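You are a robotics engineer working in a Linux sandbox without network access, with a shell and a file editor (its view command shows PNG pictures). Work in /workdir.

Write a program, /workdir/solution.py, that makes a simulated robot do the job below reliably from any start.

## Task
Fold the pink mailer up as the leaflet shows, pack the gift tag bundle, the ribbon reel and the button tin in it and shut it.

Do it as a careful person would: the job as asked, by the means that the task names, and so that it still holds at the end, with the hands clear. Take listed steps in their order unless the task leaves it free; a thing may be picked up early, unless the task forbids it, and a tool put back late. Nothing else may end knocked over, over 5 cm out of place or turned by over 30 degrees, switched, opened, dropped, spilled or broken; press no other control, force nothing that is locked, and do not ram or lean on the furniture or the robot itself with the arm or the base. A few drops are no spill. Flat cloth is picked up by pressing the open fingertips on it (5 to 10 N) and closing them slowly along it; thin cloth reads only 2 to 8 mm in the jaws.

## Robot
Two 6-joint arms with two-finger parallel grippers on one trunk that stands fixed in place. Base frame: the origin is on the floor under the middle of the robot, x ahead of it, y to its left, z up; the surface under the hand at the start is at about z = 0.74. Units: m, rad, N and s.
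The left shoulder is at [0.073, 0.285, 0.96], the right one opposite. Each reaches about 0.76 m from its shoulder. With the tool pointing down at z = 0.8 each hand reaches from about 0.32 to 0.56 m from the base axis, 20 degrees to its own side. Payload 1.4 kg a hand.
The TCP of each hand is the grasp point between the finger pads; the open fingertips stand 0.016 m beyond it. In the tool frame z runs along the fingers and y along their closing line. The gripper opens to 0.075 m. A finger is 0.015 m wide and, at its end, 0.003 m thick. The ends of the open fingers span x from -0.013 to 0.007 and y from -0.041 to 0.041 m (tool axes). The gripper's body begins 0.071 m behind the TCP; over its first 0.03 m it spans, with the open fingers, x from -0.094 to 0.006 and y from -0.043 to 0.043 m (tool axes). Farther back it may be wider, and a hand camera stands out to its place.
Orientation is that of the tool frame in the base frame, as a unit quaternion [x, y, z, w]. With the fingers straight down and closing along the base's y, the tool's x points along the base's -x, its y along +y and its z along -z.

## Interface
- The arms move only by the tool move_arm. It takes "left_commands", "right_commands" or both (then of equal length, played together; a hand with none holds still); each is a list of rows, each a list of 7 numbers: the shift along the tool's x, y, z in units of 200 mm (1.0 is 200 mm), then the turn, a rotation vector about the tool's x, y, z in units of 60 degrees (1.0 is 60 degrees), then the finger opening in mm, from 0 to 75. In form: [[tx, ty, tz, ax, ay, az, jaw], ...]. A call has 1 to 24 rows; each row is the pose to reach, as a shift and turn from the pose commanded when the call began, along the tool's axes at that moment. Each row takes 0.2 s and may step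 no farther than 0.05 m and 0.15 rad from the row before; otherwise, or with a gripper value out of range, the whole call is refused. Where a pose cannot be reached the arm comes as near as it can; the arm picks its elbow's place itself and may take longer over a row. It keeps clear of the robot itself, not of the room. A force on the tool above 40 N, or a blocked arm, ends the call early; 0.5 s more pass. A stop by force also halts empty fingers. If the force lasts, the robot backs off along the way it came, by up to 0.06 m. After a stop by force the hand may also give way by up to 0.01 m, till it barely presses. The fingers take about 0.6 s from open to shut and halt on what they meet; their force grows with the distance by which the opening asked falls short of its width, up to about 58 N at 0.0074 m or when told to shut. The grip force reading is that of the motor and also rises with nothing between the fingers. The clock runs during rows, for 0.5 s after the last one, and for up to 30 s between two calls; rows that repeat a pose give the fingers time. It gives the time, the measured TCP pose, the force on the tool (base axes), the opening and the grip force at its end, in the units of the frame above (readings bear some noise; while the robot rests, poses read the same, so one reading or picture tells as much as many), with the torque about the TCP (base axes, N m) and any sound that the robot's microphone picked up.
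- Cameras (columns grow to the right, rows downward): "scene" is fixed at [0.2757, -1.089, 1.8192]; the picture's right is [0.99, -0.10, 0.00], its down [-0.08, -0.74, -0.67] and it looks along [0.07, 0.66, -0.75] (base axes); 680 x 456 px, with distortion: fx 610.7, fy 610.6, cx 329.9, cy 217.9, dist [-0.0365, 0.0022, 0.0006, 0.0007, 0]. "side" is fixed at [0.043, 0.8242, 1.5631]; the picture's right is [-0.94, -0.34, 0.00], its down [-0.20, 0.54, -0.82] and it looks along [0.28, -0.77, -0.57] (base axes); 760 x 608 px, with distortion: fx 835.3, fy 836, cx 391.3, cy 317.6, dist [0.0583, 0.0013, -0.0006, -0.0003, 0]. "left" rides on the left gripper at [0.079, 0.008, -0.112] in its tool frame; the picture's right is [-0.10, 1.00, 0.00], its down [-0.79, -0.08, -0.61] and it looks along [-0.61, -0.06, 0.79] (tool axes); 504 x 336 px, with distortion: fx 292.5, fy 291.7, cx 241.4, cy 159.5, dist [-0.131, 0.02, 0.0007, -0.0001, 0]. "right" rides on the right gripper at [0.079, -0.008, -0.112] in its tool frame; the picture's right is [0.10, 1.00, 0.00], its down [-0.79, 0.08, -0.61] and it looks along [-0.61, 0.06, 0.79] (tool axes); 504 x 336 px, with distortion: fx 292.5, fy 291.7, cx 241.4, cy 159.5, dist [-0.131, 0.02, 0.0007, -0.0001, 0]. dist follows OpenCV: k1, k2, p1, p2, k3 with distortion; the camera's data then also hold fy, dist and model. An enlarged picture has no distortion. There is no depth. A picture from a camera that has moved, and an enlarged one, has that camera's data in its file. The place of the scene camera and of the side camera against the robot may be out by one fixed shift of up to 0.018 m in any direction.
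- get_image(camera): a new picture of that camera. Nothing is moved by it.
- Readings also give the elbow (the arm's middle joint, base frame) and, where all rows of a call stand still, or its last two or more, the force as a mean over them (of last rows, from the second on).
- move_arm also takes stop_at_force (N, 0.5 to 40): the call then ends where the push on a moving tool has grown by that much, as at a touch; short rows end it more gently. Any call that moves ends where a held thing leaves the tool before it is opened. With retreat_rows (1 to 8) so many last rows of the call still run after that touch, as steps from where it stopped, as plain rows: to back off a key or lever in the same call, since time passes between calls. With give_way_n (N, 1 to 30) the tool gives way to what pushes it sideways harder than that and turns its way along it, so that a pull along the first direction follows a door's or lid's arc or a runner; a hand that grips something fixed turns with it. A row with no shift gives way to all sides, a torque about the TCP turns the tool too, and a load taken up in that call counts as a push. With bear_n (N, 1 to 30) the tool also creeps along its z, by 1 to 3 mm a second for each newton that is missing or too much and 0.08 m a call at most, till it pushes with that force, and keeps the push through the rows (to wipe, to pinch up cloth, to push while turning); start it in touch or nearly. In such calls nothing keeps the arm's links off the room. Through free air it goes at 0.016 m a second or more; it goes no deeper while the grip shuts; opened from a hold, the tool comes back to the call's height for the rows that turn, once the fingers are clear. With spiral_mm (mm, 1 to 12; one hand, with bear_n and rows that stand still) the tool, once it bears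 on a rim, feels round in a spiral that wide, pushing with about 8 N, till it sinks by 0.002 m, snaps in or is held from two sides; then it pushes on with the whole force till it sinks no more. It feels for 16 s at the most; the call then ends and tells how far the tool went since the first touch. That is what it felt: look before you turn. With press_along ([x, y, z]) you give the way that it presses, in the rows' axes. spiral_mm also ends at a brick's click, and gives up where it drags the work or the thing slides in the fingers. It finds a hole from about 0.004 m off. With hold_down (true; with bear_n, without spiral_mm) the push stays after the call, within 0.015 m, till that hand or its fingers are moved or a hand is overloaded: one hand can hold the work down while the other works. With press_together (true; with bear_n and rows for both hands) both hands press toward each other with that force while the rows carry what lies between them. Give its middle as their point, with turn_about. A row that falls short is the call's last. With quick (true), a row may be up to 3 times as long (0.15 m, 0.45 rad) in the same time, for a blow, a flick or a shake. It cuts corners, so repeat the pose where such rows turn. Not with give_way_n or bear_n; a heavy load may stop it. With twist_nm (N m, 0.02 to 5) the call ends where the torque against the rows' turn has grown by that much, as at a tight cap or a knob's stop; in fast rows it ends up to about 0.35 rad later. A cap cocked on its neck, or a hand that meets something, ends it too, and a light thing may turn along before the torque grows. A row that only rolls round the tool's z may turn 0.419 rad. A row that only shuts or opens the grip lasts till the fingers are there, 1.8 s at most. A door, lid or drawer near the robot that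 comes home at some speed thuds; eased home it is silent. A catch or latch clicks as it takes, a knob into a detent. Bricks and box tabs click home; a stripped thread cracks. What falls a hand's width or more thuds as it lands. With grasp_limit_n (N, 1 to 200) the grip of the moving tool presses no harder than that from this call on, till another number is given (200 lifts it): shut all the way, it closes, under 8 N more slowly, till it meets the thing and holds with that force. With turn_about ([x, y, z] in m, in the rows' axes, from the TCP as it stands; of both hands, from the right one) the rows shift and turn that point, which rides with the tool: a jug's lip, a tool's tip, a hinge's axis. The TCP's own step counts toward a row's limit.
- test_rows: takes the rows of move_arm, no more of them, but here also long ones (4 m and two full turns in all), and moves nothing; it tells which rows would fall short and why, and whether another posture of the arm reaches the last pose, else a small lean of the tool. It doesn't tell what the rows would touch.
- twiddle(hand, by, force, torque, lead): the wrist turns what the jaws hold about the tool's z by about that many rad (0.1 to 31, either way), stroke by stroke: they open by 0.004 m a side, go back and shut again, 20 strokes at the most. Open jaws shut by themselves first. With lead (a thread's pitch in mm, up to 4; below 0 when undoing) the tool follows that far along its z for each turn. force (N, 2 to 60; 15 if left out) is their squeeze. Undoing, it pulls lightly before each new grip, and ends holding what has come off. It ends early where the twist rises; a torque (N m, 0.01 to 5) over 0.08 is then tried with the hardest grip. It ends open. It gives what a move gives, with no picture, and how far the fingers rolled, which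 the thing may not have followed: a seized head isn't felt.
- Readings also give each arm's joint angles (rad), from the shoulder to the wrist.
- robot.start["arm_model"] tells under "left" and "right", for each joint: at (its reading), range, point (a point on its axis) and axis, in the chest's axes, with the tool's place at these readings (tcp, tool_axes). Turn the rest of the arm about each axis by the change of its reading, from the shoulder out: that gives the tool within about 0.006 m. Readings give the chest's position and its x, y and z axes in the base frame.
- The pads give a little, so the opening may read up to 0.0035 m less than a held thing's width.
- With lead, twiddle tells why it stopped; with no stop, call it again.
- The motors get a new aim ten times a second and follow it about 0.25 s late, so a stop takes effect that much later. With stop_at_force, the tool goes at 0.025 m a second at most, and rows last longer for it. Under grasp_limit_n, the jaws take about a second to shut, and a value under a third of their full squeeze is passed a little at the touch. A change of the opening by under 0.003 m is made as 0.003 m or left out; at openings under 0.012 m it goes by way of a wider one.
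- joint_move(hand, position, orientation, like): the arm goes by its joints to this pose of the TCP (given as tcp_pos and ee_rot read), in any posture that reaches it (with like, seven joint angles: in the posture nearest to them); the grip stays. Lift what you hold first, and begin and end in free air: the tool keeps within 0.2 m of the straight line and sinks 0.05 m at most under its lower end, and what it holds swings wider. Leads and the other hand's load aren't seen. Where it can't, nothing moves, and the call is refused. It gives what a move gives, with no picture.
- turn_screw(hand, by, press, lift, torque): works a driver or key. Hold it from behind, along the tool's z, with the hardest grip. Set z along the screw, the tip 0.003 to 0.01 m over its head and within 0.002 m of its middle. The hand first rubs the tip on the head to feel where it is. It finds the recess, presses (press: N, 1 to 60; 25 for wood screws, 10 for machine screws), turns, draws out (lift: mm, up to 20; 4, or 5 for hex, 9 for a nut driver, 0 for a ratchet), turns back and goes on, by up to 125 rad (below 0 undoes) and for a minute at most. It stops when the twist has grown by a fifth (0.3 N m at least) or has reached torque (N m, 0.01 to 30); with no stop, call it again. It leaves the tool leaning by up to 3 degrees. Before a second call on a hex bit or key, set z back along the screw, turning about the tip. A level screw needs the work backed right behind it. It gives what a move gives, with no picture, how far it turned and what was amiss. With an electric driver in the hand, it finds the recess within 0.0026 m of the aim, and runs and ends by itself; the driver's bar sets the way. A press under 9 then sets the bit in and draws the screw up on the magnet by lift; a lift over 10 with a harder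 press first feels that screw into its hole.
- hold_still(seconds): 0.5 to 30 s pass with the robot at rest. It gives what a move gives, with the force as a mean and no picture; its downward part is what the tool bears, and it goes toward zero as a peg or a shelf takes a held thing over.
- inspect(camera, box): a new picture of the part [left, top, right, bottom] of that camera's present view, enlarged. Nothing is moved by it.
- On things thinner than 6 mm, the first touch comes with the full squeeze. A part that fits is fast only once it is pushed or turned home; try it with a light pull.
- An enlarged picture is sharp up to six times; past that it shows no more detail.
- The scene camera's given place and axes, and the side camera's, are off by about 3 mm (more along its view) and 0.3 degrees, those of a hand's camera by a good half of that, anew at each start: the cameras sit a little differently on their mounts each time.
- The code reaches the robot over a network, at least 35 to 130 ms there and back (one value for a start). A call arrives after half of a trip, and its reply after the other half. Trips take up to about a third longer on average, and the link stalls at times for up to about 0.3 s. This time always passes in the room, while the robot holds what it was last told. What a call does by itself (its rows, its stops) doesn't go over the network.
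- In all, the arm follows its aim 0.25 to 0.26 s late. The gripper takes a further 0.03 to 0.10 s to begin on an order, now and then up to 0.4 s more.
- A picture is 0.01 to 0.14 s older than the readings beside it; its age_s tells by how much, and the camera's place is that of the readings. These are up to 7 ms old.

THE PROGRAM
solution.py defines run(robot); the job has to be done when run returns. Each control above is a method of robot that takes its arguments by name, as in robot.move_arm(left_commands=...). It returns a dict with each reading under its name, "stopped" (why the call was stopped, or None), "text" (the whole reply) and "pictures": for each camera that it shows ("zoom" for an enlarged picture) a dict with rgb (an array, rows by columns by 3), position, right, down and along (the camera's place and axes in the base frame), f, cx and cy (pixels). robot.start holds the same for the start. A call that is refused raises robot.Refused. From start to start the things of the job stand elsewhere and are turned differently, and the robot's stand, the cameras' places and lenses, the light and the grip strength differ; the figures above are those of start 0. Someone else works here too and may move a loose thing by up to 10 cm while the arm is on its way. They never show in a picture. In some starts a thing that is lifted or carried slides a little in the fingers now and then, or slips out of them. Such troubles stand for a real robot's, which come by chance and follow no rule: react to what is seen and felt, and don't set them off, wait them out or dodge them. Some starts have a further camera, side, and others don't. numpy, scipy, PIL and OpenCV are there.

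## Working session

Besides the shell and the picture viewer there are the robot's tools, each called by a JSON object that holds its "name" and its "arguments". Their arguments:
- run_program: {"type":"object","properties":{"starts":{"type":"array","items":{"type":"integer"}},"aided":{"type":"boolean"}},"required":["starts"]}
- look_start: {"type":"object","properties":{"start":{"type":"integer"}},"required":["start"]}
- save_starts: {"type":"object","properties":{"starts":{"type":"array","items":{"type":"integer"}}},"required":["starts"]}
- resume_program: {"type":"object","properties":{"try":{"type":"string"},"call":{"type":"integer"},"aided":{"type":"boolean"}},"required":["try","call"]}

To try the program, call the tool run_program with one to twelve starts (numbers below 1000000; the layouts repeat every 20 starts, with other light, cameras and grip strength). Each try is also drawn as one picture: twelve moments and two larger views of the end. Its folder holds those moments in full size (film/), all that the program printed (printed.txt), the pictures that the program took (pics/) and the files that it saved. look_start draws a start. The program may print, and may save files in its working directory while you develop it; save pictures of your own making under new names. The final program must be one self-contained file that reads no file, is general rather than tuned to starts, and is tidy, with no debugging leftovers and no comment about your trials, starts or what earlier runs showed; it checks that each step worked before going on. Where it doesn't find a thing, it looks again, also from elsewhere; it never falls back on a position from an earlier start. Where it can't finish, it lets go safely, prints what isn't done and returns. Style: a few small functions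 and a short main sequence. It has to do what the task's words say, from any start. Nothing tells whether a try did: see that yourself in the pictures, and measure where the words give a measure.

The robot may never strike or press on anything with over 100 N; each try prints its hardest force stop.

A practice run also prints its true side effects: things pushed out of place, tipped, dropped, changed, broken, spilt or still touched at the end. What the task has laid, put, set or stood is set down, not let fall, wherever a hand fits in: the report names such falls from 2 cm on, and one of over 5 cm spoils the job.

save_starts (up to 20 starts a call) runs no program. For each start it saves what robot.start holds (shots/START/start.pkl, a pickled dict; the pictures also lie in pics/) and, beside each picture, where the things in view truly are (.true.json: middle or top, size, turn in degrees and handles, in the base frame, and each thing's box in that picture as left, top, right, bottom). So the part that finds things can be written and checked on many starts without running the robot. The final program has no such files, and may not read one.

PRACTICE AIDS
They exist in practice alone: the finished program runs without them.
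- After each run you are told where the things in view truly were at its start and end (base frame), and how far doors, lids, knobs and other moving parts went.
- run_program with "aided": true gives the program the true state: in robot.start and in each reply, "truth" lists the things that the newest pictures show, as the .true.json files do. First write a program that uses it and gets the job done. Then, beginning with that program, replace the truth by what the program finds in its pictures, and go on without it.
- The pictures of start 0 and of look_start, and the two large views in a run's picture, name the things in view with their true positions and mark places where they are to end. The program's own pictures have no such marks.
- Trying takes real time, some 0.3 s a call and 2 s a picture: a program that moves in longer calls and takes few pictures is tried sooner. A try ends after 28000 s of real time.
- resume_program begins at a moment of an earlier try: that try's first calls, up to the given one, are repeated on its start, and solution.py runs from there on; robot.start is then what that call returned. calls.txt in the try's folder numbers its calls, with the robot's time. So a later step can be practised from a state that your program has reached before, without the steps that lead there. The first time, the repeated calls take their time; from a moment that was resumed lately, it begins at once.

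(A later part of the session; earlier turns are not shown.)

{"name": "run_program", "arguments": {"starts": [82,98,85,83,87,99,94,89,80,93], "aided": true}}

```text
start 82: the program ran to its end; ended at 640 s after 536 calls; force stops 0; side effects: none; picture: runs/078_start82/film.png
truly, at the start (base frame, m): pink mailer middle [0.323, -0.071, 0.741], turned -88.0 degrees; gift tag bundle middle [0.275, 0.243, 0.748], turned 82.0 degrees; pink mailer inside top [0.327, -0.071, 0.743], turned -88.0 degrees; ribbon reel middle [0.437, -0.261, 0.748], turned 76.0 degrees; button tin middle [0.34, -0.343, 0.748], turned 172.0 degrees; pink mailer right wall top middle [0.328, -0.221, 0.741], turned to -0.0 degrees (shut 90.0, open 0.0); pink mailer right inner wall middle [0.329, -0.25, 0.741], turned to 0.0 degrees (shut 90.0, open 0.0); pink mailer left front ear middle [0.243, 0.038, 0.741], turned to -0.0 degrees (shut 90.0, open 0.0); pink mailer right outer wall middle [0.327, -0.191, 0.741], turned to -0.0 degrees (shut 90.0, open 0.0); pink mailer left outer wall middle [0.319, 0.049, 0.741], turned to -0.0 degrees (shut 90.0, open 0.0); pink mailer left wall top middle [0.318, 0.079, 0.741], turned to -0.0 degrees (shut 90.0, open 0.0); pink mailer right front ear middle [0.25, -0.186, 0.741], turned to -0.0 degrees (shut 90.0, open 0.0); pink mailer left inner wall middle [0.317, 0.108, 0.741], turned to -0.0 degrees (shut 90.0, open 0.0); pink mailer right back ear middle [0.404, -0.181, 0.741], turned to 0.0 degrees (shut 90.0, open 0.0); pink mailer front wall middle [0.246, -0.074, 0.741], turned to 0.0 degrees (shut 90.0, open 0.0); pink mailer left back ear middle [0.396, 0.044, 0.741], turned to 0.0 degrees (shut 90.0, open 0.0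)
truly, at the end (base frame, m): pink mailer middle [0.467, -0.302, 0.794], turned -86.0 degrees; gift tag bundle middle [0.522, -0.307, 0.752], turned -177.0 degrees; pink mailer inside top [0.469, -0.302, 0.79], turned -86.0 degrees; ribbon reel middle [0.428, -0.335, 0.748], turned 67.0 degrees; button tin middle [0.34, -0.343, 0.748], turned 172.0 degrees; pink mailer front wall middle [0.493, -0.301, 0.846], turned to 90.0 degrees (shut 90.0, open 0.0); pink mailer left inner wall middle [0.489, -0.214, 0.796], turned to 98.1 degrees (shut 90.0, open 0.0); pink mailer left outer wall middle [0.487, -0.207, 0.796], turned to 89.5 degrees (shut 90.0, open 0.0); pink mailer right inner wall middle [0.501, -0.386, 0.793], turned to 89.7 degrees (shut 90.0, open 0.0); pink mailer right outer wall middle [0.501, -0.393, 0.793], turned to 89.5 degrees (shut 90.0, open 0.0); pink mailer left wall top middle [0.514, -0.208, 0.796], turned to 81.0 degrees (shut 90.0, open 0.0); pink mailer left back ear middle [0.486, -0.21, 0.766], turned to 89.4 degrees (shut 90.0, open 0.0); pink mailer right wall top middle [0.527, -0.388, 0.794], turned to 89.5 degrees (shut 90.0, open 0.0); pink mailer back wall middle [0.495, -0.299, 0.743], turned to 89.2 degrees (shut 90.0, open 0.0); pink mailer lid middle [0.571, -0.294, 0.743], turned to 0.1 degrees (shut 90.0, open 0.0); pink mailer left lid wing middle [0.564, -0.193, 0.743], turned to -3.8 degrees (shut 90.0, open 0.0)
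truly, parts that move: pink mailer right wall top turns from 90 (shut) to 0 (open) degrees: -0 at the start, -0.4 to 91.8 on the way, 89.5 at the end; pink mailer right inner wall turns from 90 (shut) to 0 (open) degrees: 0 at the start, -0.2 to 108.1 on the way, 89.7 at the end; pink mailer left front ear turns from 90 (shut) to 0 (open) degrees: -0 at the start, -46 to 161.9 on the way, 89.4 at the end; pink mailer right outer wall turns from 90 (shut) to 0 (open) degrees: -0 at the start, -0 to 90.6 on the way, 89.5 at the end; pink mailer left outer wall turns from 90 (shut) to 0 (open) degrees: -0 at the start, -0 to 90.5 on the way, 89.5 at the end; pink mailer left wall top turns from 90 (shut) to 0 (open) degrees: -0 at the start, -0.1 to 98.5 on the way, 81 at the end; pink mailer right front ear turns from 90 (shut) to 0 (open) degrees: -0 at the start, -46 to 160.3 on the way, 89.4 at the end; pink mailer left inner wall turns from 90 (shut) to 0 (open) degrees: -0 at the start, -0.1 to 108.9 on the way, 98.1 at the end
FAILED the gift tag bundle is not in sight @ pack/stow/find

start 98: the program ran to its end; ended at 226 s after 208 calls; force stops 0; side effects: none; picture: runs/078_start98/film.png
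truly, at the start (base frame, m): pink mailer middle [0.274, 0.033, 0.741], turned -74.0 degrees; gift tag bundle middle [0.354, 0.294, 0.748], turned 140.0 degrees; pink mailer inside top [0.278, 0.034, 0.743], turned -74.0 degrees; ribbon reel middle [0.241, -0.234, 0.748], turned 152.0 degrees; button tin middle [0.258, -0.353, 0.748], turned 28.0 degrees; pink mailer left back ear middle [0.316, 0.163, 0.741], turned to 0.0 degrees (shut 90.0, open 0.0); pink mailer back wall middle [0.349, 0.055, 0.741], turned to -0.0 degrees (shut 90.0, open 0.0); pink mailer left outer wall middle [0.241, 0.149, 0.741], turned to -0.0 degrees (shut 90.0, open 0.0); pink mailer left lid wing middle [0.395, 0.174, 0.741], turned to 0.0 degrees (shut 90.0, open 0.0); pink mailer left wall top middle [0.232, 0.177, 0.741], turned to -0.0 degrees (shut 90.0, open 0.0); pink mailer lid middle [0.423, 0.077, 0.741], turned to -0.0 degrees (shut 90.0, open 0.0); pink mailer right inner wall middle [0.325, -0.138, 0.741], turned to 0.0 degrees (shut 90.0, open 0.0); pink mailer right wall top middle [0.316, -0.11, 0.741], turned to -0.0 degrees (shut 90.0, open 0.0); pink mailer left inner wall middle [0.224, 0.205, 0.741], turned to -0.0 degrees (shut 90.0, open 0.0); pink mailer right outer wall middle [0.308, -0.082, 0.741], turned to -0.0 degrees (shut 90.0, open 0.0); pink mailer right front ear middle [0.232, -0.096, 0.741], turned to -0.0 degrees (shut 90.0, open 0.0)
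truly, at the end (base frame, m): pink mailer middle [0.294, -0.008, 0.742], turned -51.0 degrees; gift tag bundle middle [0.364, 0.325, 0.748], turned 139.0 degrees; pink mailer inside top [0.297, -0.006, 0.743], turned -51.0 degrees; ribbon reel middle [0.369, -0.331, 0.748], turned 152.0 degrees; button tin middle [0.258, -0.353, 0.748], turned 28.0 degrees; pink mailer left back ear middle [0.283, 0.127, 0.742], turned to 0.3 degrees (shut 90.0, open 0.0); pink mailer right inner wall middle [0.406, -0.147, 0.742], turned to 0.1 degrees (shut 90.0, open 0.0); pink mailer right wall top middle [0.388, -0.125, 0.742], turned to 0.6 degrees (shut 90.0, open 0.0); pink mailer left lid wing middle [0.351, 0.168, 0.742], turned to 0.4 degrees (shut 90.0, open 0.0); pink mailer left outer wall middle [0.218, 0.085, 0.742], turned to 0.3 degrees (shut 90.0, open 0.0); pink mailer left wall top middle [0.199, 0.109, 0.742], turned to 0.5 degrees (shut 90.0, open 0.0); pink mailer right outer wall middle [0.369, -0.101, 0.742], turned to 0.0 degrees (shut 90.0, open 0.0); pink mailer left inner wall middle [0.181, 0.131, 0.742], turned to 0.0 degrees (shut 90.0, open 0.0); pink mailer right front ear middle [0.305, -0.143, 0.747], turned to 0.2 degrees (shut 90.0, open 0.0); pink mailer back wall middle [0.354, 0.041, 0.741], turned to 0.1 degrees (shut 90.0, open 0.0); pink mailer lid middle [0.414, 0.089, 0.742], turned to 0.4 degrees (shut 90.0, open 0.0)
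truly, parts that move: pink mailer left back ear turns from 90 (shut) to 0 (open) degrees: 0 at the start, 0 to 0.3 on the way, 0.3 at the end; pink mailer back wall turns from 90 (shut) to 0 (open) degrees: -0 at the start, -0 to 0.1 on the way, 0.1 at the end; pink mailer left outer wall turns from 90 (shut) to 0 (open) degrees: -0 at the start, -0 to 0.3 on the way, 0.3 at the end; pink mailer left lid wing turns from 90 (shut) to 0 (open) degrees: 0 at the start, 0 to 0.4 on the way, 0.4 at the end; pink mailer left wall top turns from 90 (shut) to 0 (open) degrees: -0 at the start, -0 to 0.6 on the way, 0.5 at the end; pink mailer lid turns from 90 (shut) to 0 (open) degrees: -0 at the start, -0 to 0.4 on the way, 0.4 at the end; pink mailer right inner wall turns from 90 (shut) to 0 (open) degrees: 0 at the start, 0 to 0.2 on the way, 0.1 at the end; pink mailer right wall top turns from 90 (shut) to 0 (open) degrees: -0 at the start, -0 to 0.7 on the way, 0.6 at the end
FAILED the back crease does not give @ fold_walls

start 85: the program ran to its end; ended at 792 s after 656 calls; force stops 0; side effects: none; picture: runs/078_start85/film.png
truly, at the start (base frame, m): pink mailer middle [0.342, -0.164, 0.741], turned -57.0 degrees; gift tag bundle middle [0.496, 0.129, 0.748], turned -170.0 degrees; pink mailer inside top [0.345, -0.162, 0.743], turned -57.0 degrees; ribbon reel middle [0.337, -0.568, 0.748], turned -93.0 degrees; button tin middle [0.55, -0.471, 0.748], turned -31.0 degrees; pink mailer left wall top middle [0.26, -0.039, 0.741], turned to -0.0 degrees (shut 90.0, open 0.0); pink mailer left outer wall middle [0.276, -0.064, 0.741], turned to -0.0 degrees (shut 90.0, open 0.0); pink mailer left inner wall middle [0.244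, -0.014, 0.741], turned to -0.0 degrees (shut 90.0, open 0.0); pink mailer left back ear middle [0.344, -0.028, 0.741], turned to 0.0 degrees (shut 90.0, open 0.0); pink mailer left front ear middle [0.216, -0.112, 0.741], turned to -0.0 degrees (shut 90.0, open 0.0); pink mailer left lid wing middle [0.416, 0.005, 0.741], turned to 0.0 degrees (shut 90.0, open 0.0); pink mailer back wall middle [0.407, -0.121, 0.741], turned to -0.0 degrees (shut 90.0, open 0.0); pink mailer front wall middle [0.277, -0.207, 0.741], turned to 0.0 degrees (shut 90.0, open 0.0); pink mailer right front ear middle [0.339, -0.3, 0.741], turned to -0.0 degrees (shut 90.0, open 0.0); pink mailer lid middle [0.471, -0.08, 0.741], turned to -0.0 degrees (shut 90.0, open 0.0); pink mailer right outer wall middle [0.407, -0.265, 0.741], turned to -0.0 degrees (shut 90.0, open 0.0)
truly, at the end (base frame, m): pink mailer middle [0.374, -0.058, 0.741], turned -93.0 degrees; gift tag bundle middle [0.359, -0.059, 0.751], turned 178.0 degrees; pink mailer right wall top middle [0.371, -0.148, 0.795], turned to 89.2 degrees (shut 90.0, open 0.0); pink mailer right lid wing middle [0.371, -0.137, 0.814], turned to 97.7 degrees (shut 90.0, open 0.0); pink mailer right outer wall middle [0.37, -0.151, 0.768], turned to 89.5 degrees (shut 90.0, open 0.0); pink mailer left wall top middle [0.378, 0.033, 0.795], turned to 82.7 degrees (shut 90.0, open 0.0); pink mailer left lid wing middle [0.378, 0.022, 0.814], turned to 97.0 degrees (shut 90.0, open 0.0); pink mailer left outer wall middle [0.379, 0.036, 0.768], turned to 89.5 degrees (shut 90.0, open 0.0); pink mailer lid middle [0.388, -0.058, 0.828], turned to 47.3 degrees (shut 90.0, open 0.0); pink mailer tuck flap middle [0.334, -0.056, 0.845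], turned to 86.4 degrees (shut 90.0, open 0.0); pink mailer back wall middle [0.425, -0.06, 0.768], turned to 90.9 degrees (shut 90.0, open 0.0); pink mailer front wall middle [0.323, -0.055, 0.768], turned to 89.6 degrees (shut 90.0, open 0.0); mailer leaflet middle [0.696, -0.145, 0.873], turned -92.0 degrees; ball of twine middle [0.713, 0.255, 0.775], turned -90.0 degrees; tape dispenser middle [0.728, -0.52, 0.776], turned -76.0 degrees
truly, parts that move: pink mailer left wall top turns from 90 (shut) to 0 (open) degrees: -0 at the start, -0.4 to 98.7 on the way, 82.7 at the end; pink mailer left outer wall turns from 90 (shut) to 0 (open) degrees: -0 at the start, -0.1 to 90.5 on the way, 89.5 at the end; pink mailer left inner wall turns from 90 (shut) to 0 (open) degrees: -0 at the start, -0.3 to 109.1 on the way, 96.5 at the end; pink mailer left back ear turns from 90 (shut) to 0 (open) degrees: 0 at the start, -35.6 to 150.2 on the way, 89.4 at the end; pink mailer left front ear turns from 90 (shut) to 0 (open) degrees: -0 at the start, -46.8 to 162.6 on the way, 89.4 at the end; pink mailer left lid wing turns from 90 (shut) to 0 (open) degrees: 0 at the start, -22.3 to 172 on the way, 97 at the end; pink mailer back wall turns from 90 (shut) to 0 (open) degrees: -0 at the start, -0 to 149.6 on the way, 90.9 at the end; pink mailer front wall turns from 90 (shut) to 0 (open) degrees: 0 at the start, 0 to 153 on the way, 89.6 at the end
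done

start 83: the program ran to its end; ended at 783 s after 598 calls; force stops 0; side effects: none; picture: runs/078_start83/film.png
truly, at the start (base frame, m): pink mailer middle [0.39, 0.101, 0.741], turned -89.0 degrees; gift tag bundle middle [0.385, 0.432, 0.748], turned 170.0 degrees; pink mailer inside top [0.394, 0.101, 0.743], turned -89.0 degrees; ribbon reel middle [0.351, -0.343, 0.748], turned -16.0 degrees; button tin middle [0.357, -0.255, 0.748], turned 14.0 degrees; pink mailer left outer wall middle [0.387, 0.221, 0.741], turned to -0.0 degrees (shut 90.0, open 0.0); pink mailer front wall middle [0.312, 0.099, 0.741], turned to 0.0 degrees (shut 90.0, open 0.0); pink mailer left front ear middle [0.31, 0.211, 0.741], turned to -0.0 degrees (shut 90.0, open 0.0); pink mailer left wall top middle [0.386, 0.251, 0.741], turned to -0.0 degrees (shut 90.0, open 0.0); pink mailer left back ear middle [0.463, 0.215, 0.741], turned to 0.0 degrees (shut 90.0, open 0.0); pink mailer back wall middle [0.468, 0.103, 0.741], turned to -0.0 degrees (shut 90.0, open 0.0); pink mailer left inner wall middle [0.385, 0.28, 0.741], turned to -0.0 degrees (shut 90.0, open 0.0); pink mailer right front ear middle [0.316, -0.013, 0.741], turned to -0.0 degrees (shut 90.0, open 0.0); pink mailer right outer wall middle [0.392, -0.019, 0.741], turned to -0.0 degrees (shut 90.0, open 0.0); pink mailer left lid wing middle [0.542, 0.206, 0.741], turned to 0.0 degrees (shut 90.0, open 0.0); pink mailer lid middle [0.544, 0.105, 0.741], turned to -0.0 degrees (shut 90.0, open 0.0)
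truly, at the end (base frame, m): pink mailer middle [0.38, -0.056, 0.741], turned -93.0 degrees; gift tag bundle middle [0.364, -0.059, 0.751], turned 177.0 degrees; ribbon reel middle [0.358, -0.013, 0.751], turned 76.0 degrees; button tin middle [0.352, -0.106, 0.751], turned 103.0 degrees; pink mailer right wall top middle [0.375, -0.146, 0.795], turned to 85.0 degrees (shut 90.0, open 0.0); pink mailer right lid wing middle [0.376, -0.136, 0.814], turned to 96.5 degrees (shut 90.0, open 0.0); pink mailer right outer wall middle [0.375, -0.149, 0.768], turned to 89.5 degrees (shut 90.0, open 0.0); pink mailer left wall top middle [0.385, 0.034, 0.795], turned to 82.5 degrees (shut 90.0, open 0.0); pink mailer left lid wing middle [0.385, 0.024, 0.814], turned to 96.9 degrees (shut 90.0, open 0.0); pink mailer right inner wall middle [0.375, -0.142, 0.769], turned to 94.2 degrees (shut 90.0, open 0.0); pink mailer right front ear middle [0.346, -0.144, 0.767], turned to 89.4 degrees (shut 90.0, open 0.0); pink mailer left outer wall middle [0.386, 0.037, 0.768], turned to 89.5 degrees (shut 90.0, open 0.0); pink mailer left front ear middle [0.356, 0.036, 0.767], turned to 89.4 degrees (shut 90.0, open 0.0); pink mailer lid middle [0.393, -0.057, 0.828], turned to 47.6 degrees (shut 90.0, open 0.0); pink mailer tuck flap middle [0.34, -0.054, 0.845], turned to 85.1 degrees (shut 90.0, open 0.0); pink mailer back wall middle [0.431, -0.059, 0.768], turned to 90.9 degrees (shut 90.0, open 0.0)
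truly, parts that move: pink mailer left outer wall turns from 90 (shut) to 0 (open) degrees: -0 at the start, -0 to 90.5 on the way, 89.5 at the end; pink mailer front wall turns from 90 (shut) to 0 (open) degrees: 0 at the start, 0 to 154.1 on the way, 89.4 at the end; pink mailer left front ear turns from 90 (shut) to 0 (open) degrees: -0 at the start, -50.6 to 162.4 on the way, 89.4 at the end; pink mailer left wall top turns from 90 (shut) to 0 (open) degrees: -0 at the start, -0.7 to 99.2 on the way, 82.5 at the end; pink mailer left back ear turns from 90 (shut) to 0 (open) degrees: 0 at the start, -35.1 to 151.4 on the way, 89.4 at the end; pink mailer back wall turns from 90 (shut) to 0 (open) degrees: -0 at the start, -0 to 149.3 on the way, 90.9 at the end; pink mailer left inner wall turns from 90 (shut) to 0 (open) degrees: -0 at the start, -0.5 to 109.2 on the way, 96.6 at the end; pink mailer right front ear turns from 90 (shut) to 0 (open) degrees: -0 at the start, -50.6 to 160.7 on the way, 89.4 at the end
done

start 87: the program ran to its end; ended at 151 s after 131 calls; force stops 0; side effects: none; picture: runs/078_start87/film.png
truly, at the start (base frame, m): pink mailer middle [0.439, -0.23, 0.741], turned -99.0 degrees; gift tag bundle middle [0.649, 0.013, 0.748], turned -175.0 degrees; pink mailer inside top [0.443, -0.23, 0.743], turned -99.0 degrees; ribbon reel middle [0.337, -0.422, 0.748], turned 146.0 degrees; button tin middle [0.465, -0.52, 0.748], turned 70.0 degrees; pink mailer left front ear middle [0.381, -0.107, 0.741], turned to -0.0 degrees (shut 90.0, open 0.0); pink mailer right front ear middle [0.346, -0.329, 0.741], turned to -0.0 degrees (shut 90.0, open 0.0); pink mailer front wall middle [0.362, -0.218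, 0.741], turned to 0.0 degrees (shut 90.0, open 0.0); pink mailer left wall top middle [0.462, -0.082, 0.741], turned to 0.0 degrees (shut 90.0, open 0.0); pink mailer left outer wall middle [0.458, -0.111, 0.741], turned to -0.0 degrees (shut 90.0, open 0.0); pink mailer left inner wall middle [0.467, -0.053, 0.741], turned to 0.0 degrees (shut 90.0, open 0.0); pink mailer right outer wall middle [0.42, -0.348, 0.741], turned to -0.0 degrees (shut 90.0, open 0.0); pink mailer right wall top middle [0.416, -0.378, 0.741], turned to -0.0 degrees (shut 90.0, open 0.0); pink mailer right inner wall middle [0.411, -0.406, 0.741], turned to -0.0 degrees (shut 90.0, open 0.0); pink mailer right back ear middle [0.497, -0.353, 0.741], turned to 0.0 degrees (shut 90.0, open 0.0); pink mailer left back ear middle [0.532, -0.131, 0.741], turned to 0.0 degrees (shut 90.0, open 0.0)
truly, at the end (base frame, m): pink mailer middle [0.439, -0.23, 0.741], turned -99.0 degrees; gift tag bundle middle [0.622, 0.063, 0.758], turned -162.0 degrees; pink mailer inside top [0.443, -0.23, 0.743], turned -99.0 degrees; ribbon reel middle [0.337, -0.422, 0.748], turned 146.0 degrees; button tin middle [0.465, -0.52, 0.748], turned 70.0 degrees; pink mailer right front ear middle [0.346, -0.329, 0.741], turned to -0.0 degrees (shut 90.0, open 0.0); pink mailer front wall middle [0.362, -0.218, 0.741], turned to 0.0 degrees (shut 90.0, open 0.0); pink mailer right outer wall middle [0.42, -0.348, 0.741], turned to -0.0 degrees (shut 90.0, open 0.0); pink mailer right wall top middle [0.416, -0.378, 0.741], turned to -0.0 degrees (shut 90.0, open 0.0); pink mailer right inner wall middle [0.411, -0.406, 0.741], turned to -0.0 degrees (shut 90.0, open 0.0); pink mailer right back ear middle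 [0.497, -0.353, 0.741], turned to 0.0 degrees (shut 90.0, open 0.0); pink mailer left front ear middle [0.381, -0.107, 0.741], turned to -0.0 degrees (shut 90.0, open 0.0); pink mailer back wall middle [0.516, -0.242, 0.741], turned to -0.0 degrees (shut 90.0, open 0.0); pink mailer left outer wall middle [0.458, -0.111, 0.741], turned to -0.0 degrees (shut 90.0, open 0.0); pink mailer left wall top middle [0.462, -0.082, 0.741], turned to 0.0 degrees (shut 90.0, open 0.0); pink mailer right lid wing middle [0.577, -0.354, 0.741], turned to 0.0 degrees (shut 90.0, open 0.0)
truly, parts that move: pink mailer left front ear turns from 90 (shut) to 0 (open) degrees: -0 at the start, -0 to -0 on the way, -0 at the end; pink mailer right front ear turns from 90 (shut) to 0 (open) degrees: -0 at the start, -0 to -0 on the way, -0 at the end; pink mailer front wall turns from 90 (shut) to 0 (open) degrees: 0 at the start, 0 to 0 on the way, 0 at the end; pink mailer left wall top turns from 90 (shut) to 0 (open) degrees: 0 at the start, 0 to 0 on the way, 0 at the end; pink mailer left outer wall turns from 90 (shut) to 0 (open) degrees: -0 at the start, -0 to -0 on the way, -0 at the end; pink mailer left inner wall turns from 90 (shut) to 0 (open) degrees: 0 at the start, 0 to 0 on the way, 0 at the end; pink mailer right outer wall turns from 90 (shut) to 0 (open) degrees: -0 at the start, -0 to -0 on the way, -0 at the end; pink mailer right wall top turns from 90 (shut) to 0 (open) degrees: -0 at the start, -0 to -0 on the way, -0 at the end
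FAILED the gift tag bundle is not in sight @ lay_out/make_room/clear/find

start 99: the program ran to its end; ended at 805 s after 689 calls; force stops 0; side effects: none; picture: runs/078_start99/film.png
truly, at the start (base frame, m): pink mailer middle [0.366, 0.072, 0.741], turned -89.0 degrees; gift tag bundle middle [0.468, 0.291, 0.748], turned 164.0 degrees; pink mailer inside top [0.37, 0.072, 0.743], turned -89.0 degrees; ribbon reel middle [0.29, -0.251, 0.748], turned -34.0 degrees; button tin middle [0.565, -0.272, 0.748], turned -165.0 degrees; pink mailer right inner wall middle [0.369, -0.107, 0.741], turned to 0.0 degrees (shut 90.0, open 0.0); pink mailer right wall top middle [0.368, -0.078, 0.741], turned to -0.0 degrees (shut 90.0, open 0.0); pink mailer right front ear middle [0.291, -0.041, 0.741], turned to -0.0 degrees (shut 90.0, open 0.0); pink mailer right outer wall middle [0.368, -0.048, 0.741], turned to -0.0 degrees (shut 90.0, open 0.0); pink mailer right back ear middle [0.444, -0.039, 0.741], turned to 0.0 degrees (shut 90.0, open 0.0); pink mailer front wall middle [0.288, 0.071, 0.741], turned to 0.0 degrees (shut 90.0, open 0.0); pink mailer left front ear middle [0.288, 0.183, 0.741], turned to -0.0 degrees (shut 90.0, open 0.0); pink mailer left outer wall middle [0.364, 0.192, 0.741], turned to -0.0 degrees (shut 90.0, open 0.0); pink mailer left wall top middle [0.364, 0.222, 0.741], turned to -0.0 degrees (shut 90.0, open 0.0); pink mailer left inner wall middle [0.363, 0.251, 0.741], turned to -0.0 degrees (shut 90.0, open 0.0); pink mailer back wall middle [0.444, 0.073, 0.741], turned to -0.0 degrees (shut 90.0, open 0.0)
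truly, at the end (base frame, m): pink mailer middle [0.419, -0.012, 0.741], turned -89.0 degrees; pink mailer right wall top middle [0.421, -0.102, 0.795], turned to 87.3 degrees (shut 90.0, open 0.0); pink mailer left wall top middle [0.418, 0.079, 0.795], turned to 88.4 degrees (shut 90.0, open 0.0); pink mailer right outer wall middle [0.421, -0.105, 0.768], turned to 89.5 degrees (shut 90.0, open 0.0); pink mailer left outer wall middle [0.418, 0.082, 0.768], turned to 89.5 degrees (shut 90.0, open 0.0); pink mailer right inner wall middle [0.421, -0.098, 0.769], turned to 91.9 degrees (shut 90.0, open 0.0); pink mailer left front ear middle [0.388, 0.078, 0.767], turned to 89.4 degrees (shut 90.0, open 0.0); pink mailer left inner wall middle [0.418, 0.075, 0.769], turned to 90.8 degrees (shut 90.0, open 0.0); pink mailer left lid wing middle [0.418, 0.068, 0.773], turned to 96.8 degrees (shut 90.0, open 0.0); pink mailer lid middle [0.42, -0.012, 0.792], turned to 91.1 degrees (shut 90.0, open 0.0); pink mailer front wall middle [0.368, -0.013, 0.768], turned to 89.1 degrees (shut 90.0, open 0.0); pink mailer back wall middle [0.47, -0.011, 0.768], turned to 91.3 degrees (shut 90.0, open 0.0); cage side middle [0.443, -0.643, 0.8], turned -90.0 degrees; cage door middle [0.383, -0.643, 0.8], turned -90.0 degrees; tape dispenser middle [0.778, -0.32, 0.776], turned -76.0 degrees; cage side middle [0.503, -0.643, 0.8], turned -90.0 degrees
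truly, parts that move: pink mailer right inner wall turns from 90 (shut) to 0 (open) degrees: 0 at the start, 0 to 110.6 on the way, 91.9 at the end; pink mailer right wall top turns from 90 (shut) to 0 (open) degrees: -0 at the start, -0 to 91 on the way, 87.3 at the end; pink mailer right front ear turns from 90 (shut) to 0 (open) degrees: -0 at the start, -52.7 to 161.7 on the way, 89.4 at the end; pink mailer right outer wall turns from 90 (shut) to 0 (open) degrees: -0 at the start, -0 to 90.6 on the way, 89.5 at the end; pink mailer right back ear turns from 90 (shut) to 0 (open) degrees: 0 at the start, -21.5 to 155.4 on the way, 89.4 at the end; pink mailer front wall turns from 90 (shut) to 0 (open) degrees: 0 at the start, 0 to 154.7 on the way, 89.1 at the end; pink mailer left front ear turns from 90 (shut) to 0 (open) degrees: -0 at the start, -52.7 to 160.4 on the way, 89.4 at the end; pink mailer left outer wall turns from 90 (shut) to 0 (open) degrees: -0 at the start, -0 to 90.5 on the way, 89.5 at the end
done

start 94: the program ran to its end; ended at 844 s after 683 calls; force stops 0; side effects: none; picture: runs/078_start94/film.png
truly, at the start (base frame, m): pink mailer middle [0.426, -0.118, 0.741], turned -80.0 degrees; gift tag bundle middle [0.508, 0.2, 0.748], turned -51.0 degrees; pink mailer inside top [0.43, -0.117, 0.743], turned -80.0 degrees; ribbon reel middle [0.472, -0.445, 0.748], turned 38.0 degrees; button tin middle [0.36, -0.365, 0.748], turned -28.0 degrees; pink mailer left front ear middle [0.332, -0.02, 0.741], turned to -0.0 degrees (shut 90.0, open 0.0); pink mailer right front ear middle [0.369, -0.241, 0.741], turned to -0.0 degrees (shut 90.0, open 0.0); pink mailer left inner wall middle [0.396, 0.059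, 0.741], turned to -0.0 degrees (shut 90.0, open 0.0); pink mailer left wall top middle [0.401, 0.03, 0.741], turned to -0.0 degrees (shut 90.0, open 0.0); pink mailer left outer wall middle [0.406, 0.001, 0.741], turned to -0.0 degrees (shut 90.0, open 0.0); pink mailer front wall middle [0.349, -0.131, 0.741], turned to 0.0 degrees (shut 90.0, open 0.0); pink mailer right outer wall middle [0.446, -0.236, 0.741], turned to -0.0 degrees (shut 90.0, open 0.0); pink mailer right wall top middle [0.451, -0.265, 0.741], turned to -0.0 degrees (shut 90.0, open 0.0); pink mailer right inner wall middle [0.455, -0.294, 0.741], turned to 0.0 degrees (shut 90.0, open 0.0); pink mailer left back ear middle [0.483, 0.006, 0.741], turned to 0.0 degrees (shut 90.0, open 0.0); pink mailer right back ear middle [0.52, -0.216, 0.741], turned to 0.0 degrees (shut 90.0, open 0.0)
truly, at the end (base frame, m): pink mailer middle [0.377, -0.058, 0.741], turned -92.0 degrees; gift tag bundle middle [0.382, -0.052, 0.761], turned 9.0 degrees; pink mailer right wall top middle [0.374, -0.148, 0.795], turned to 86.7 degrees (shut 90.0, open 0.0); pink mailer right lid wing middle [0.375, -0.137, 0.814], turned to 98.0 degrees (shut 90.0, open 0.0); pink mailer left wall top middle [0.38, 0.032, 0.795], turned to 83.5 degrees (shut 90.0, open 0.0); pink mailer right outer wall middle [0.374, -0.152, 0.768], turned to 89.5 degrees (shut 90.0, open 0.0); pink mailer left lid wing middle [0.381, 0.022, 0.814], turned to 96.8 degrees (shut 90.0, open 0.0); pink mailer right inner wall middle [0.374, -0.144, 0.769], turned to 92.5 degrees (shut 90.0, open 0.0); pink mailer right front ear middle [0.345, -0.147, 0.767], turned to 89.4 degrees (shut 90.0, open 0.0); pink mailer left outer wall middle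 [0.381, 0.035, 0.768], turned to 89.5 degrees (shut 90.0, open 0.0); pink mailer left front ear middle [0.351, 0.033, 0.767], turned to 89.4 degrees (shut 90.0, open 0.0); pink mailer lid middle [0.391, -0.059, 0.828], turned to 47.4 degrees (shut 90.0, open 0.0); pink mailer tuck flap middle [0.337, -0.057, 0.845], turned to 85.7 degrees (shut 90.0, open 0.0); pink mailer back wall middle [0.429, -0.06, 0.768], turned to 90.8 degrees (shut 90.0, open 0.0); pink mailer front wall middle [0.326, -0.056, 0.768], turned to 89.7 degrees (shut 90.0, open 0.0)
truly, parts that move: pink mailer left front ear turns from 90 (shut) to 0 (open) degrees: -0 at the start, -49.6 to 157.7 on the way, 89.4 at the end; pink mailer right front ear turns from 90 (shut) to 0 (open) degrees: -0 at the start, -49.6 to 168.8 on the way, 89.4 at the end; pink mailer left inner wall turns from 90 (shut) to 0 (open) degrees: -0 at the start, -0 to 109.3 on the way, 95.6 at the end; pink mailer left wall top turns from 90 (shut) to 0 (open) degrees: -0 at the start, -0.1 to 99.5 on the way, 83.5 at the end; pink mailer left outer wall turns from 90 (shut) to 0 (open) degrees: -0 at the start, -0 to 90.5 on the way, 89.5 at the end; pink mailer front wall turns from 90 (shut) to 0 (open) degrees: 0 at the start, 0 to 153.8 on the way, 89.7 at the end; pink mailer right outer wall turns from 90 (shut) to 0 (open) degrees: -0 at the start, -0 to 90.7 on the way, 89.5 at the end; pink mailer right wall top turns from 90 (shut) to 0 (open) degrees: -0 at the start, -0 to 90.4 on the way, 86.7 at the end
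done

start 89: the program ran to its end; ended at 921 s after 739 calls; force stops 1, the hardest at 40 N; side effects: none; picture: runs/078_start89/film.png
truly, at the start (base frame, m): pink mailer middle [0.492, 0.074, 0.741], turned -134.0 degrees; gift tag bundle middle [0.577, 0.423, 0.748], turned -75.0 degrees; pink mailer inside top [0.494, 0.071, 0.743], turned -134.0 degrees; ribbon reel middle [0.42, -0.248, 0.748], turned -19.0 degrees; button tin middle [0.509, -0.257, 0.748], turned -154.0 degrees; pink mailer right front ear middle [0.359, 0.046, 0.741], turned to -0.0 degrees (shut 90.0, open 0.0); pink mailer front wall middle [0.436, 0.128, 0.741], turned to 0.0 degrees (shut 90.0, open 0.0); pink mailer right outer wall middle [0.408, -0.013, 0.741], turned to -0.0 degrees (shut 90.0, open 0.0); pink mailer left front ear middle [0.514, 0.208, 0.741], turned to -0.0 degrees (shut 90.0, open 0.0); pink mailer right wall top middle [0.388, -0.034, 0.741], turned to -0.0 degrees (shut 90.0, open 0.0); pink mailer right inner wall middle [0.368, -0.055, 0.741], turned to 0.0 degrees (shut 90.0, open 0.0); cage door middle [0.483, -0.693, 0.8], turned -90.0 degrees; pink mailer left outer wall middle [0.575, 0.16, 0.741], turned to -0.0 degrees (shut 90.0, open 0.0); pink mailer right back ear middle [0.469, -0.06, 0.741], turned to 0.0 degrees (shut 90.0, open 0.0); pink mailer back wall middle [0.548, 0.02, 0.741], turned to -0.0 degrees (shut 90.0, open 0.0); pink mailer left wall top middle [0.595, 0.182, 0.741], turned to -0.0 degrees (shut 90.0, open 0.0)
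truly, at the end (base frame, m): pink mailer middle [0.492, -0.03, 0.741], turned -69.0 degrees; gift tag bundle middle [0.476, -0.033, 0.751], turned 21.0 degrees; ribbon reel middle [0.462, 0.013, 0.751], turned 96.0 degrees; button tin middle [0.484, -0.081, 0.751], turned -42.0 degrees; pink mailer left wall top middle [0.46, 0.054, 0.794], turned to 92.2 degrees (shut 90.0, open 0.0); pink mailer left lid wing middle [0.465, 0.045, 0.815], turned to 97.4 degrees (shut 90.0, open 0.0); pink mailer left outer wall middle [0.459, 0.057, 0.768], turned to 89.5 degrees (shut 90.0, open 0.0); pink mailer left inner wall middle [0.462, 0.051, 0.769], turned to 87.0 degrees (shut 90.0, open 0.0); pink mailer left back ear middle [0.487, 0.064, 0.766], turned to 89.4 degrees (shut 90.0, open 0.0); pink mailer right front ear middle [0.497, -0.125, 0.766], turned to 89.5 degrees (shut 90.0, open 0.0); pink mailer right wall top middle [0.525, -0.114, 0.795], turned to 80.4 degrees (shut 90.0, open 0.0); pink mailer right lid wing middle [0.522, -0.104, 0.815], turned to 97.4 degrees (shut 90.0, open 0.0); pink mailer right outer wall middle [0.526, -0.117, 0.768], turned to 89.5 degrees (shut 90.0, open 0.0); pink mailer right inner wall middle [0.523, -0.111, 0.77], turned to 98.7 degrees (shut 90.0, open 0.0); pink mailer tuck flap middle [0.456, -0.044, 0.847], turned to 85.2 degrees (shut 90.0, open 0.0); pink mailer lid middle [0.506, -0.025, 0.829], turned to 46.4 degrees (shut 90.0, open 0.0)
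truly, parts that move: pink mailer right front ear turns from 90 (shut) to 0 (open) degrees: -0 at the start, -48.1 to 163.8 on the way, 89.5 at the end; pink mailer front wall turns from 90 (shut) to 0 (open) degrees: 0 at the start, 0 to 153.4 on the way, 90.6 at the end; pink mailer right outer wall turns from 90 (shut) to 0 (open) degrees: -0 at the start, -0 to 90.6 on the way, 89.5 at the end; pink mailer left front ear turns from 90 (shut) to 0 (open) degrees: -0 at the start, -48.1 to 161 on the way, 89.4 at the end; pink mailer right wall top turns from 90 (shut) to 0 (open) degrees: -0 at the start, -0.1 to 94.3 on the way, 80.4 at the end; pink mailer right inner wall turns from 90 (shut) to 0 (open) degrees: 0 at the start, -0.1 to 110.2 on the way, 98.7 at the end; pink mailer left outer wall turns from 90 (shut) to 0 (open) degrees: -0 at the start, -0 to 90.5 on the way, 89.5 at the end; pink mailer right back ear turns from 90 (shut) to 0 (open) degrees: 0 at the start, -23.5 to 159.8 on the way, 89.4 at the end
FAILED the lid does not stay shut @ shut/shut

start 80: the program ran to its end; ended at 807 s after 644 calls; force stops 0; side effects: none; picture: runs/078_start80/film.png
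truly, at the start (base frame, m): pink mailer middle [0.334, -0.105, 0.741], turned -94.0 degrees; gift tag bundle middle [0.321, 0.162, 0.748], turned -96.0 degrees; pink mailer inside top [0.338, -0.105, 0.743], turned -94.0 degrees; ribbon reel middle [0.456, -0.371, 0.748], turned 135.0 degrees; button tin middle [0.429, -0.527, 0.748], turned -59.0 degrees; pink mailer left front ear middle [0.266, 0.013, 0.741], turned to -0.0 degrees (shut 90.0, open 0.0); pink mailer right inner wall middle [0.321, -0.283, 0.741], turned to 0.0 degrees (shut 90.0, open 0.0); pink mailer right wall top middle [0.323, -0.255, 0.741], turned to 0.0 degrees (shut 90.0, open 0.0); pink mailer right outer wall middle [0.325, -0.225, 0.741], turned to -0.0 degrees (shut 90.0, open 0.0); pink mailer right front ear middle [0.249, -0.211, 0.741], turned to -0.0 degrees (shut 90.0, open 0.0); pink mailer front wall middle [0.256, -0.099, 0.741], turned to 0.0 degrees (shut 90.0, open 0.0); pink mailer left outer wall middle [0.343, 0.015, 0.741], turned to -0.0 degrees (shut 90.0, open 0.0); pink mailer left wall top middle [0.345, 0.044, 0.741], turned to -0.0 degrees (shut 90.0, open 0.0); pink mailer left inner wall middle [0.347, 0.073, 0.741], turned to 0.0 degrees (shut 90.0, open 0.0); pink mailer right back ear middle [0.402, -0.223, 0.741], turned to 0.0 degrees (shut 90.0, open 0.0); pink mailer left back ear middle [0.419, 0.001, 0.741], turned to 0.0 degrees (shut 90.0, open 0.0)
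truly, at the end (base frame, m): pink mailer middle [0.482, -0.027, 0.741], turned -67.0 degrees; gift tag bundle middle [0.485, -0.027, 0.751], turned -154.0 degrees; ribbon reel middle [0.441, 0.006, 0.751], turned -110.0 degrees; button tin middle [0.479, -0.086, 0.751], turned 54.0 degrees; pink mailer left wall top middle [0.447, 0.056, 0.795], turned to 81.0 degrees (shut 90.0, open 0.0); pink mailer left lid wing middle [0.452, 0.047, 0.817], turned to 97.8 degrees (shut 90.0, open 0.0); pink mailer left outer wall middle [0.445, 0.059, 0.768], turned to 89.5 degrees (shut 90.0, open 0.0); pink mailer left front ear middle [0.42, 0.045, 0.766], turned to 89.4 degrees (shut 90.0, open 0.0); pink mailer left inner wall middle [0.448, 0.053, 0.77], turned to 98.1 degrees (shut 90.0, open 0.0); pink mailer right front ear middle [0.491, -0.121, 0.766], turned to 89.4 degrees (shut 90.0, open 0.0); pink mailer right wall top middle [0.517, -0.11, 0.795], turned to 88.7 degrees (shut 90.0, open 0.0); pink mailer right lid wing middle [0.515, -0.1, 0.816], turned to 95.0 degrees (shut 90.0, open 0.0); pink mailer right outer wall middle [0.519, -0.113, 0.768], turned to 89.5 degrees (shut 90.0, open 0.0); pink mailer right inner wall middle [0.516, -0.106, 0.769], turned to 90.5 degrees (shut 90.0, open 0.0); pink mailer tuck flap middle [0.447, -0.042, 0.85], turned to 83.4 degrees (shut 90.0, open 0.0); pink mailer lid middle [0.496, -0.021, 0.83], turned to 45.0 degrees (shut 90.0, open 0.0)
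truly, parts that move: pink mailer left front ear turns from 90 (shut) to 0 (open) degrees: -0 at the start, -51.6 to 158.9 on the way, 89.4 at the end; pink mailer right inner wall turns from 90 (shut) to 0 (open) degrees: 0 at the start, -0.1 to 110.1 on the way, 90.5 at the end; pink mailer right wall top turns from 90 (shut) to 0 (open) degrees: 0 at the start, 0 to 91.8 on the way, 88.7 at the end; pink mailer right outer wall turns from 90 (shut) to 0 (open) degrees: -0 at the start, -0 to 90.7 on the way, 89.5 at the end; pink mailer right front ear turns from 90 (shut) to 0 (open) degrees: -0 at the start, -51.6 to 163.2 on the way, 89.4 at the end; pink mailer front wall turns from 90 (shut) to 0 (open) degrees: 0 at the start, 0 to 154.4 on the way, 90.6 at the end; pink mailer left outer wall turns from 90 (shut) to 0 (open) degrees: -0 at the start, -0 to 90.5 on the way, 89.5 at the end; pink mailer left wall top turns from 90 (shut) to 0 (open) degrees: -0 at the start, -0.3 to 98.8 on the way, 81 at the end
FAILED the lid does not stay shut @ shut/shut

start 93: the program ran to its end; ended at 781 s after 637 calls; force stops 1, the hardest at 40 N; side effects: none; picture: runs/078_start93/film.png
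truly, at the start (base frame, m): pink mailer middle [0.382, 0.0, 0.741], turned -118.0 degrees; gift tag bundle middle [0.508, 0.306, 0.748], turned 60.0 degrees; pink mailer inside top [0.386, -0.002, 0.743], turned -118.0 degrees; ribbon reel middle [0.377, -0.276, 0.748], turned -35.0 degrees; button tin middle [0.462, -0.257, 0.748], turned 83.0 degrees; pink mailer right inner wall middle [0.297, -0.158, 0.741], turned to 0.0 degrees (shut 90.0, open 0.0); pink mailer left front ear middle [0.368, 0.135, 0.741], turned to -0.0 degrees (shut 90.0, open 0.0); pink mailer right wall top middle [0.311, -0.132, 0.741], turned to 0.0 degrees (shut 90.0, open 0.0); pink mailer front wall middle [0.314, 0.037, 0.741], turned to 0.0 degrees (shut 90.0, open 0.0); pink mailer right back ear middle [0.397, -0.135, 0.741], turned to 0.0 degrees (shut 90.0, open 0.0); pink mailer right outer wall middle [0.325, -0.106, 0.741], turned to -0.0 degrees (shut 90.0, open 0.0); pink mailer left outer wall middle [0.439, 0.105, 0.741], turned to -0.0 degrees (shut 90.0, open 0.0); pink mailer right lid wing middle [0.471, -0.163, 0.741], turned to 0.0 degrees (shut 90.0, open 0.0); pink mailer left wall top middle [0.453, 0.132, 0.741], turned to -0.0 degrees (shut 90.0, open 0.0); pink mailer right front ear middle [0.262, -0.063, 0.741], turned to -0.0 degrees (shut 90.0, open 0.0); pink mailer left inner wall middle [0.467, 0.157, 0.741], turned to 0.0 degrees (shut 90.0, open 0.0)
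truly, at the end (base frame, m): pink mailer middle [0.481, -0.025, 0.741], turned -67.0 degrees; gift tag bundle middle [0.467, -0.033, 0.751], turned 23.0 degrees; ribbon reel middle [0.439, 0.012, 0.751], turned 82.0 degrees; button tin middle [0.478, -0.081, 0.751], turned -162.0 degrees; pink mailer left wall top middle [0.446, 0.058, 0.794], turned to 93.8 degrees (shut 90.0, open 0.0); pink mailer left lid wing middle [0.451, 0.048, 0.816], turned to 97.5 degrees (shut 90.0, open 0.0); pink mailer left outer wall middle [0.445, 0.061, 0.768], turned to 89.5 degrees (shut 90.0, open 0.0); pink mailer left inner wall middle [0.447, 0.054, 0.768], turned to 85.4 degrees (shut 90.0, open 0.0); pink mailer right front ear middle [0.49, -0.119, 0.766], turned to 89.4 degrees (shut 90.0, open 0.0); pink mailer right wall top middle [0.517, -0.108, 0.795], turned to 84.4 degrees (shut 90.0, open 0.0); pink mailer right lid wing middle [0.514, -0.098, 0.816], turned to 97.2 degrees (shut 90.0, open 0.0); pink mailer right outer wall middle [0.518, -0.111, 0.768], turned to 89.5 degrees (shut 90.0, open 0.0); pink mailer right inner wall middle [0.516, -0.104, 0.769], turned to 94.8 degrees (shut 90.0, open 0.0); pink mailer tuck flap middle [0.446, -0.04, 0.848], turned to 84.2 degrees (shut 90.0, open 0.0); pink mailer lid middle [0.495, -0.019, 0.829], turned to 46.2 degrees (shut 90.0, open 0.0); pink mailer front wall middle [0.434, -0.045, 0.768], turned to 90.6 degrees (shut 90.0, open 0.0)
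truly, parts that move: pink mailer right inner wall turns from 90 (shut) to 0 (open) degrees: 0 at the start, 0 to 108.1 on the way, 94.8 at the end; pink mailer left front ear turns from 90 (shut) to 0 (open) degrees: -0 at the start, -52 to 164 on the way, 89.4 at the end; pink mailer right wall top turns from 90 (shut) to 0 (open) degrees: 0 at the start, 0 to 91.9 on the way, 84.4 at the end; pink mailer front wall turns from 90 (shut) to 0 (open) degrees: 0 at the start, 0 to 154.5 on the way, 90.6 at the end; pink mailer right back ear turns from 90 (shut) to 0 (open) degrees: 0 at the start, -21.4 to 154.6 on the way, 89.5 at the end; pink mailer right outer wall turns from 90 (shut) to 0 (open) degrees: -0 at the start, -0 to 90.6 on the way, 89.5 at the end; pink mailer left outer wall turns from 90 (shut) to 0 (open) degrees: -0 at the start, -0 to 90.5 on the way, 89.5 at the end; pink mailer right lid wing turns from 90 (shut) to 0 (open) degrees: 0 at the start, 0 to 172 on the way, 97.2 at the end
FAILED the lid does not stay shut @ shut/shut
```

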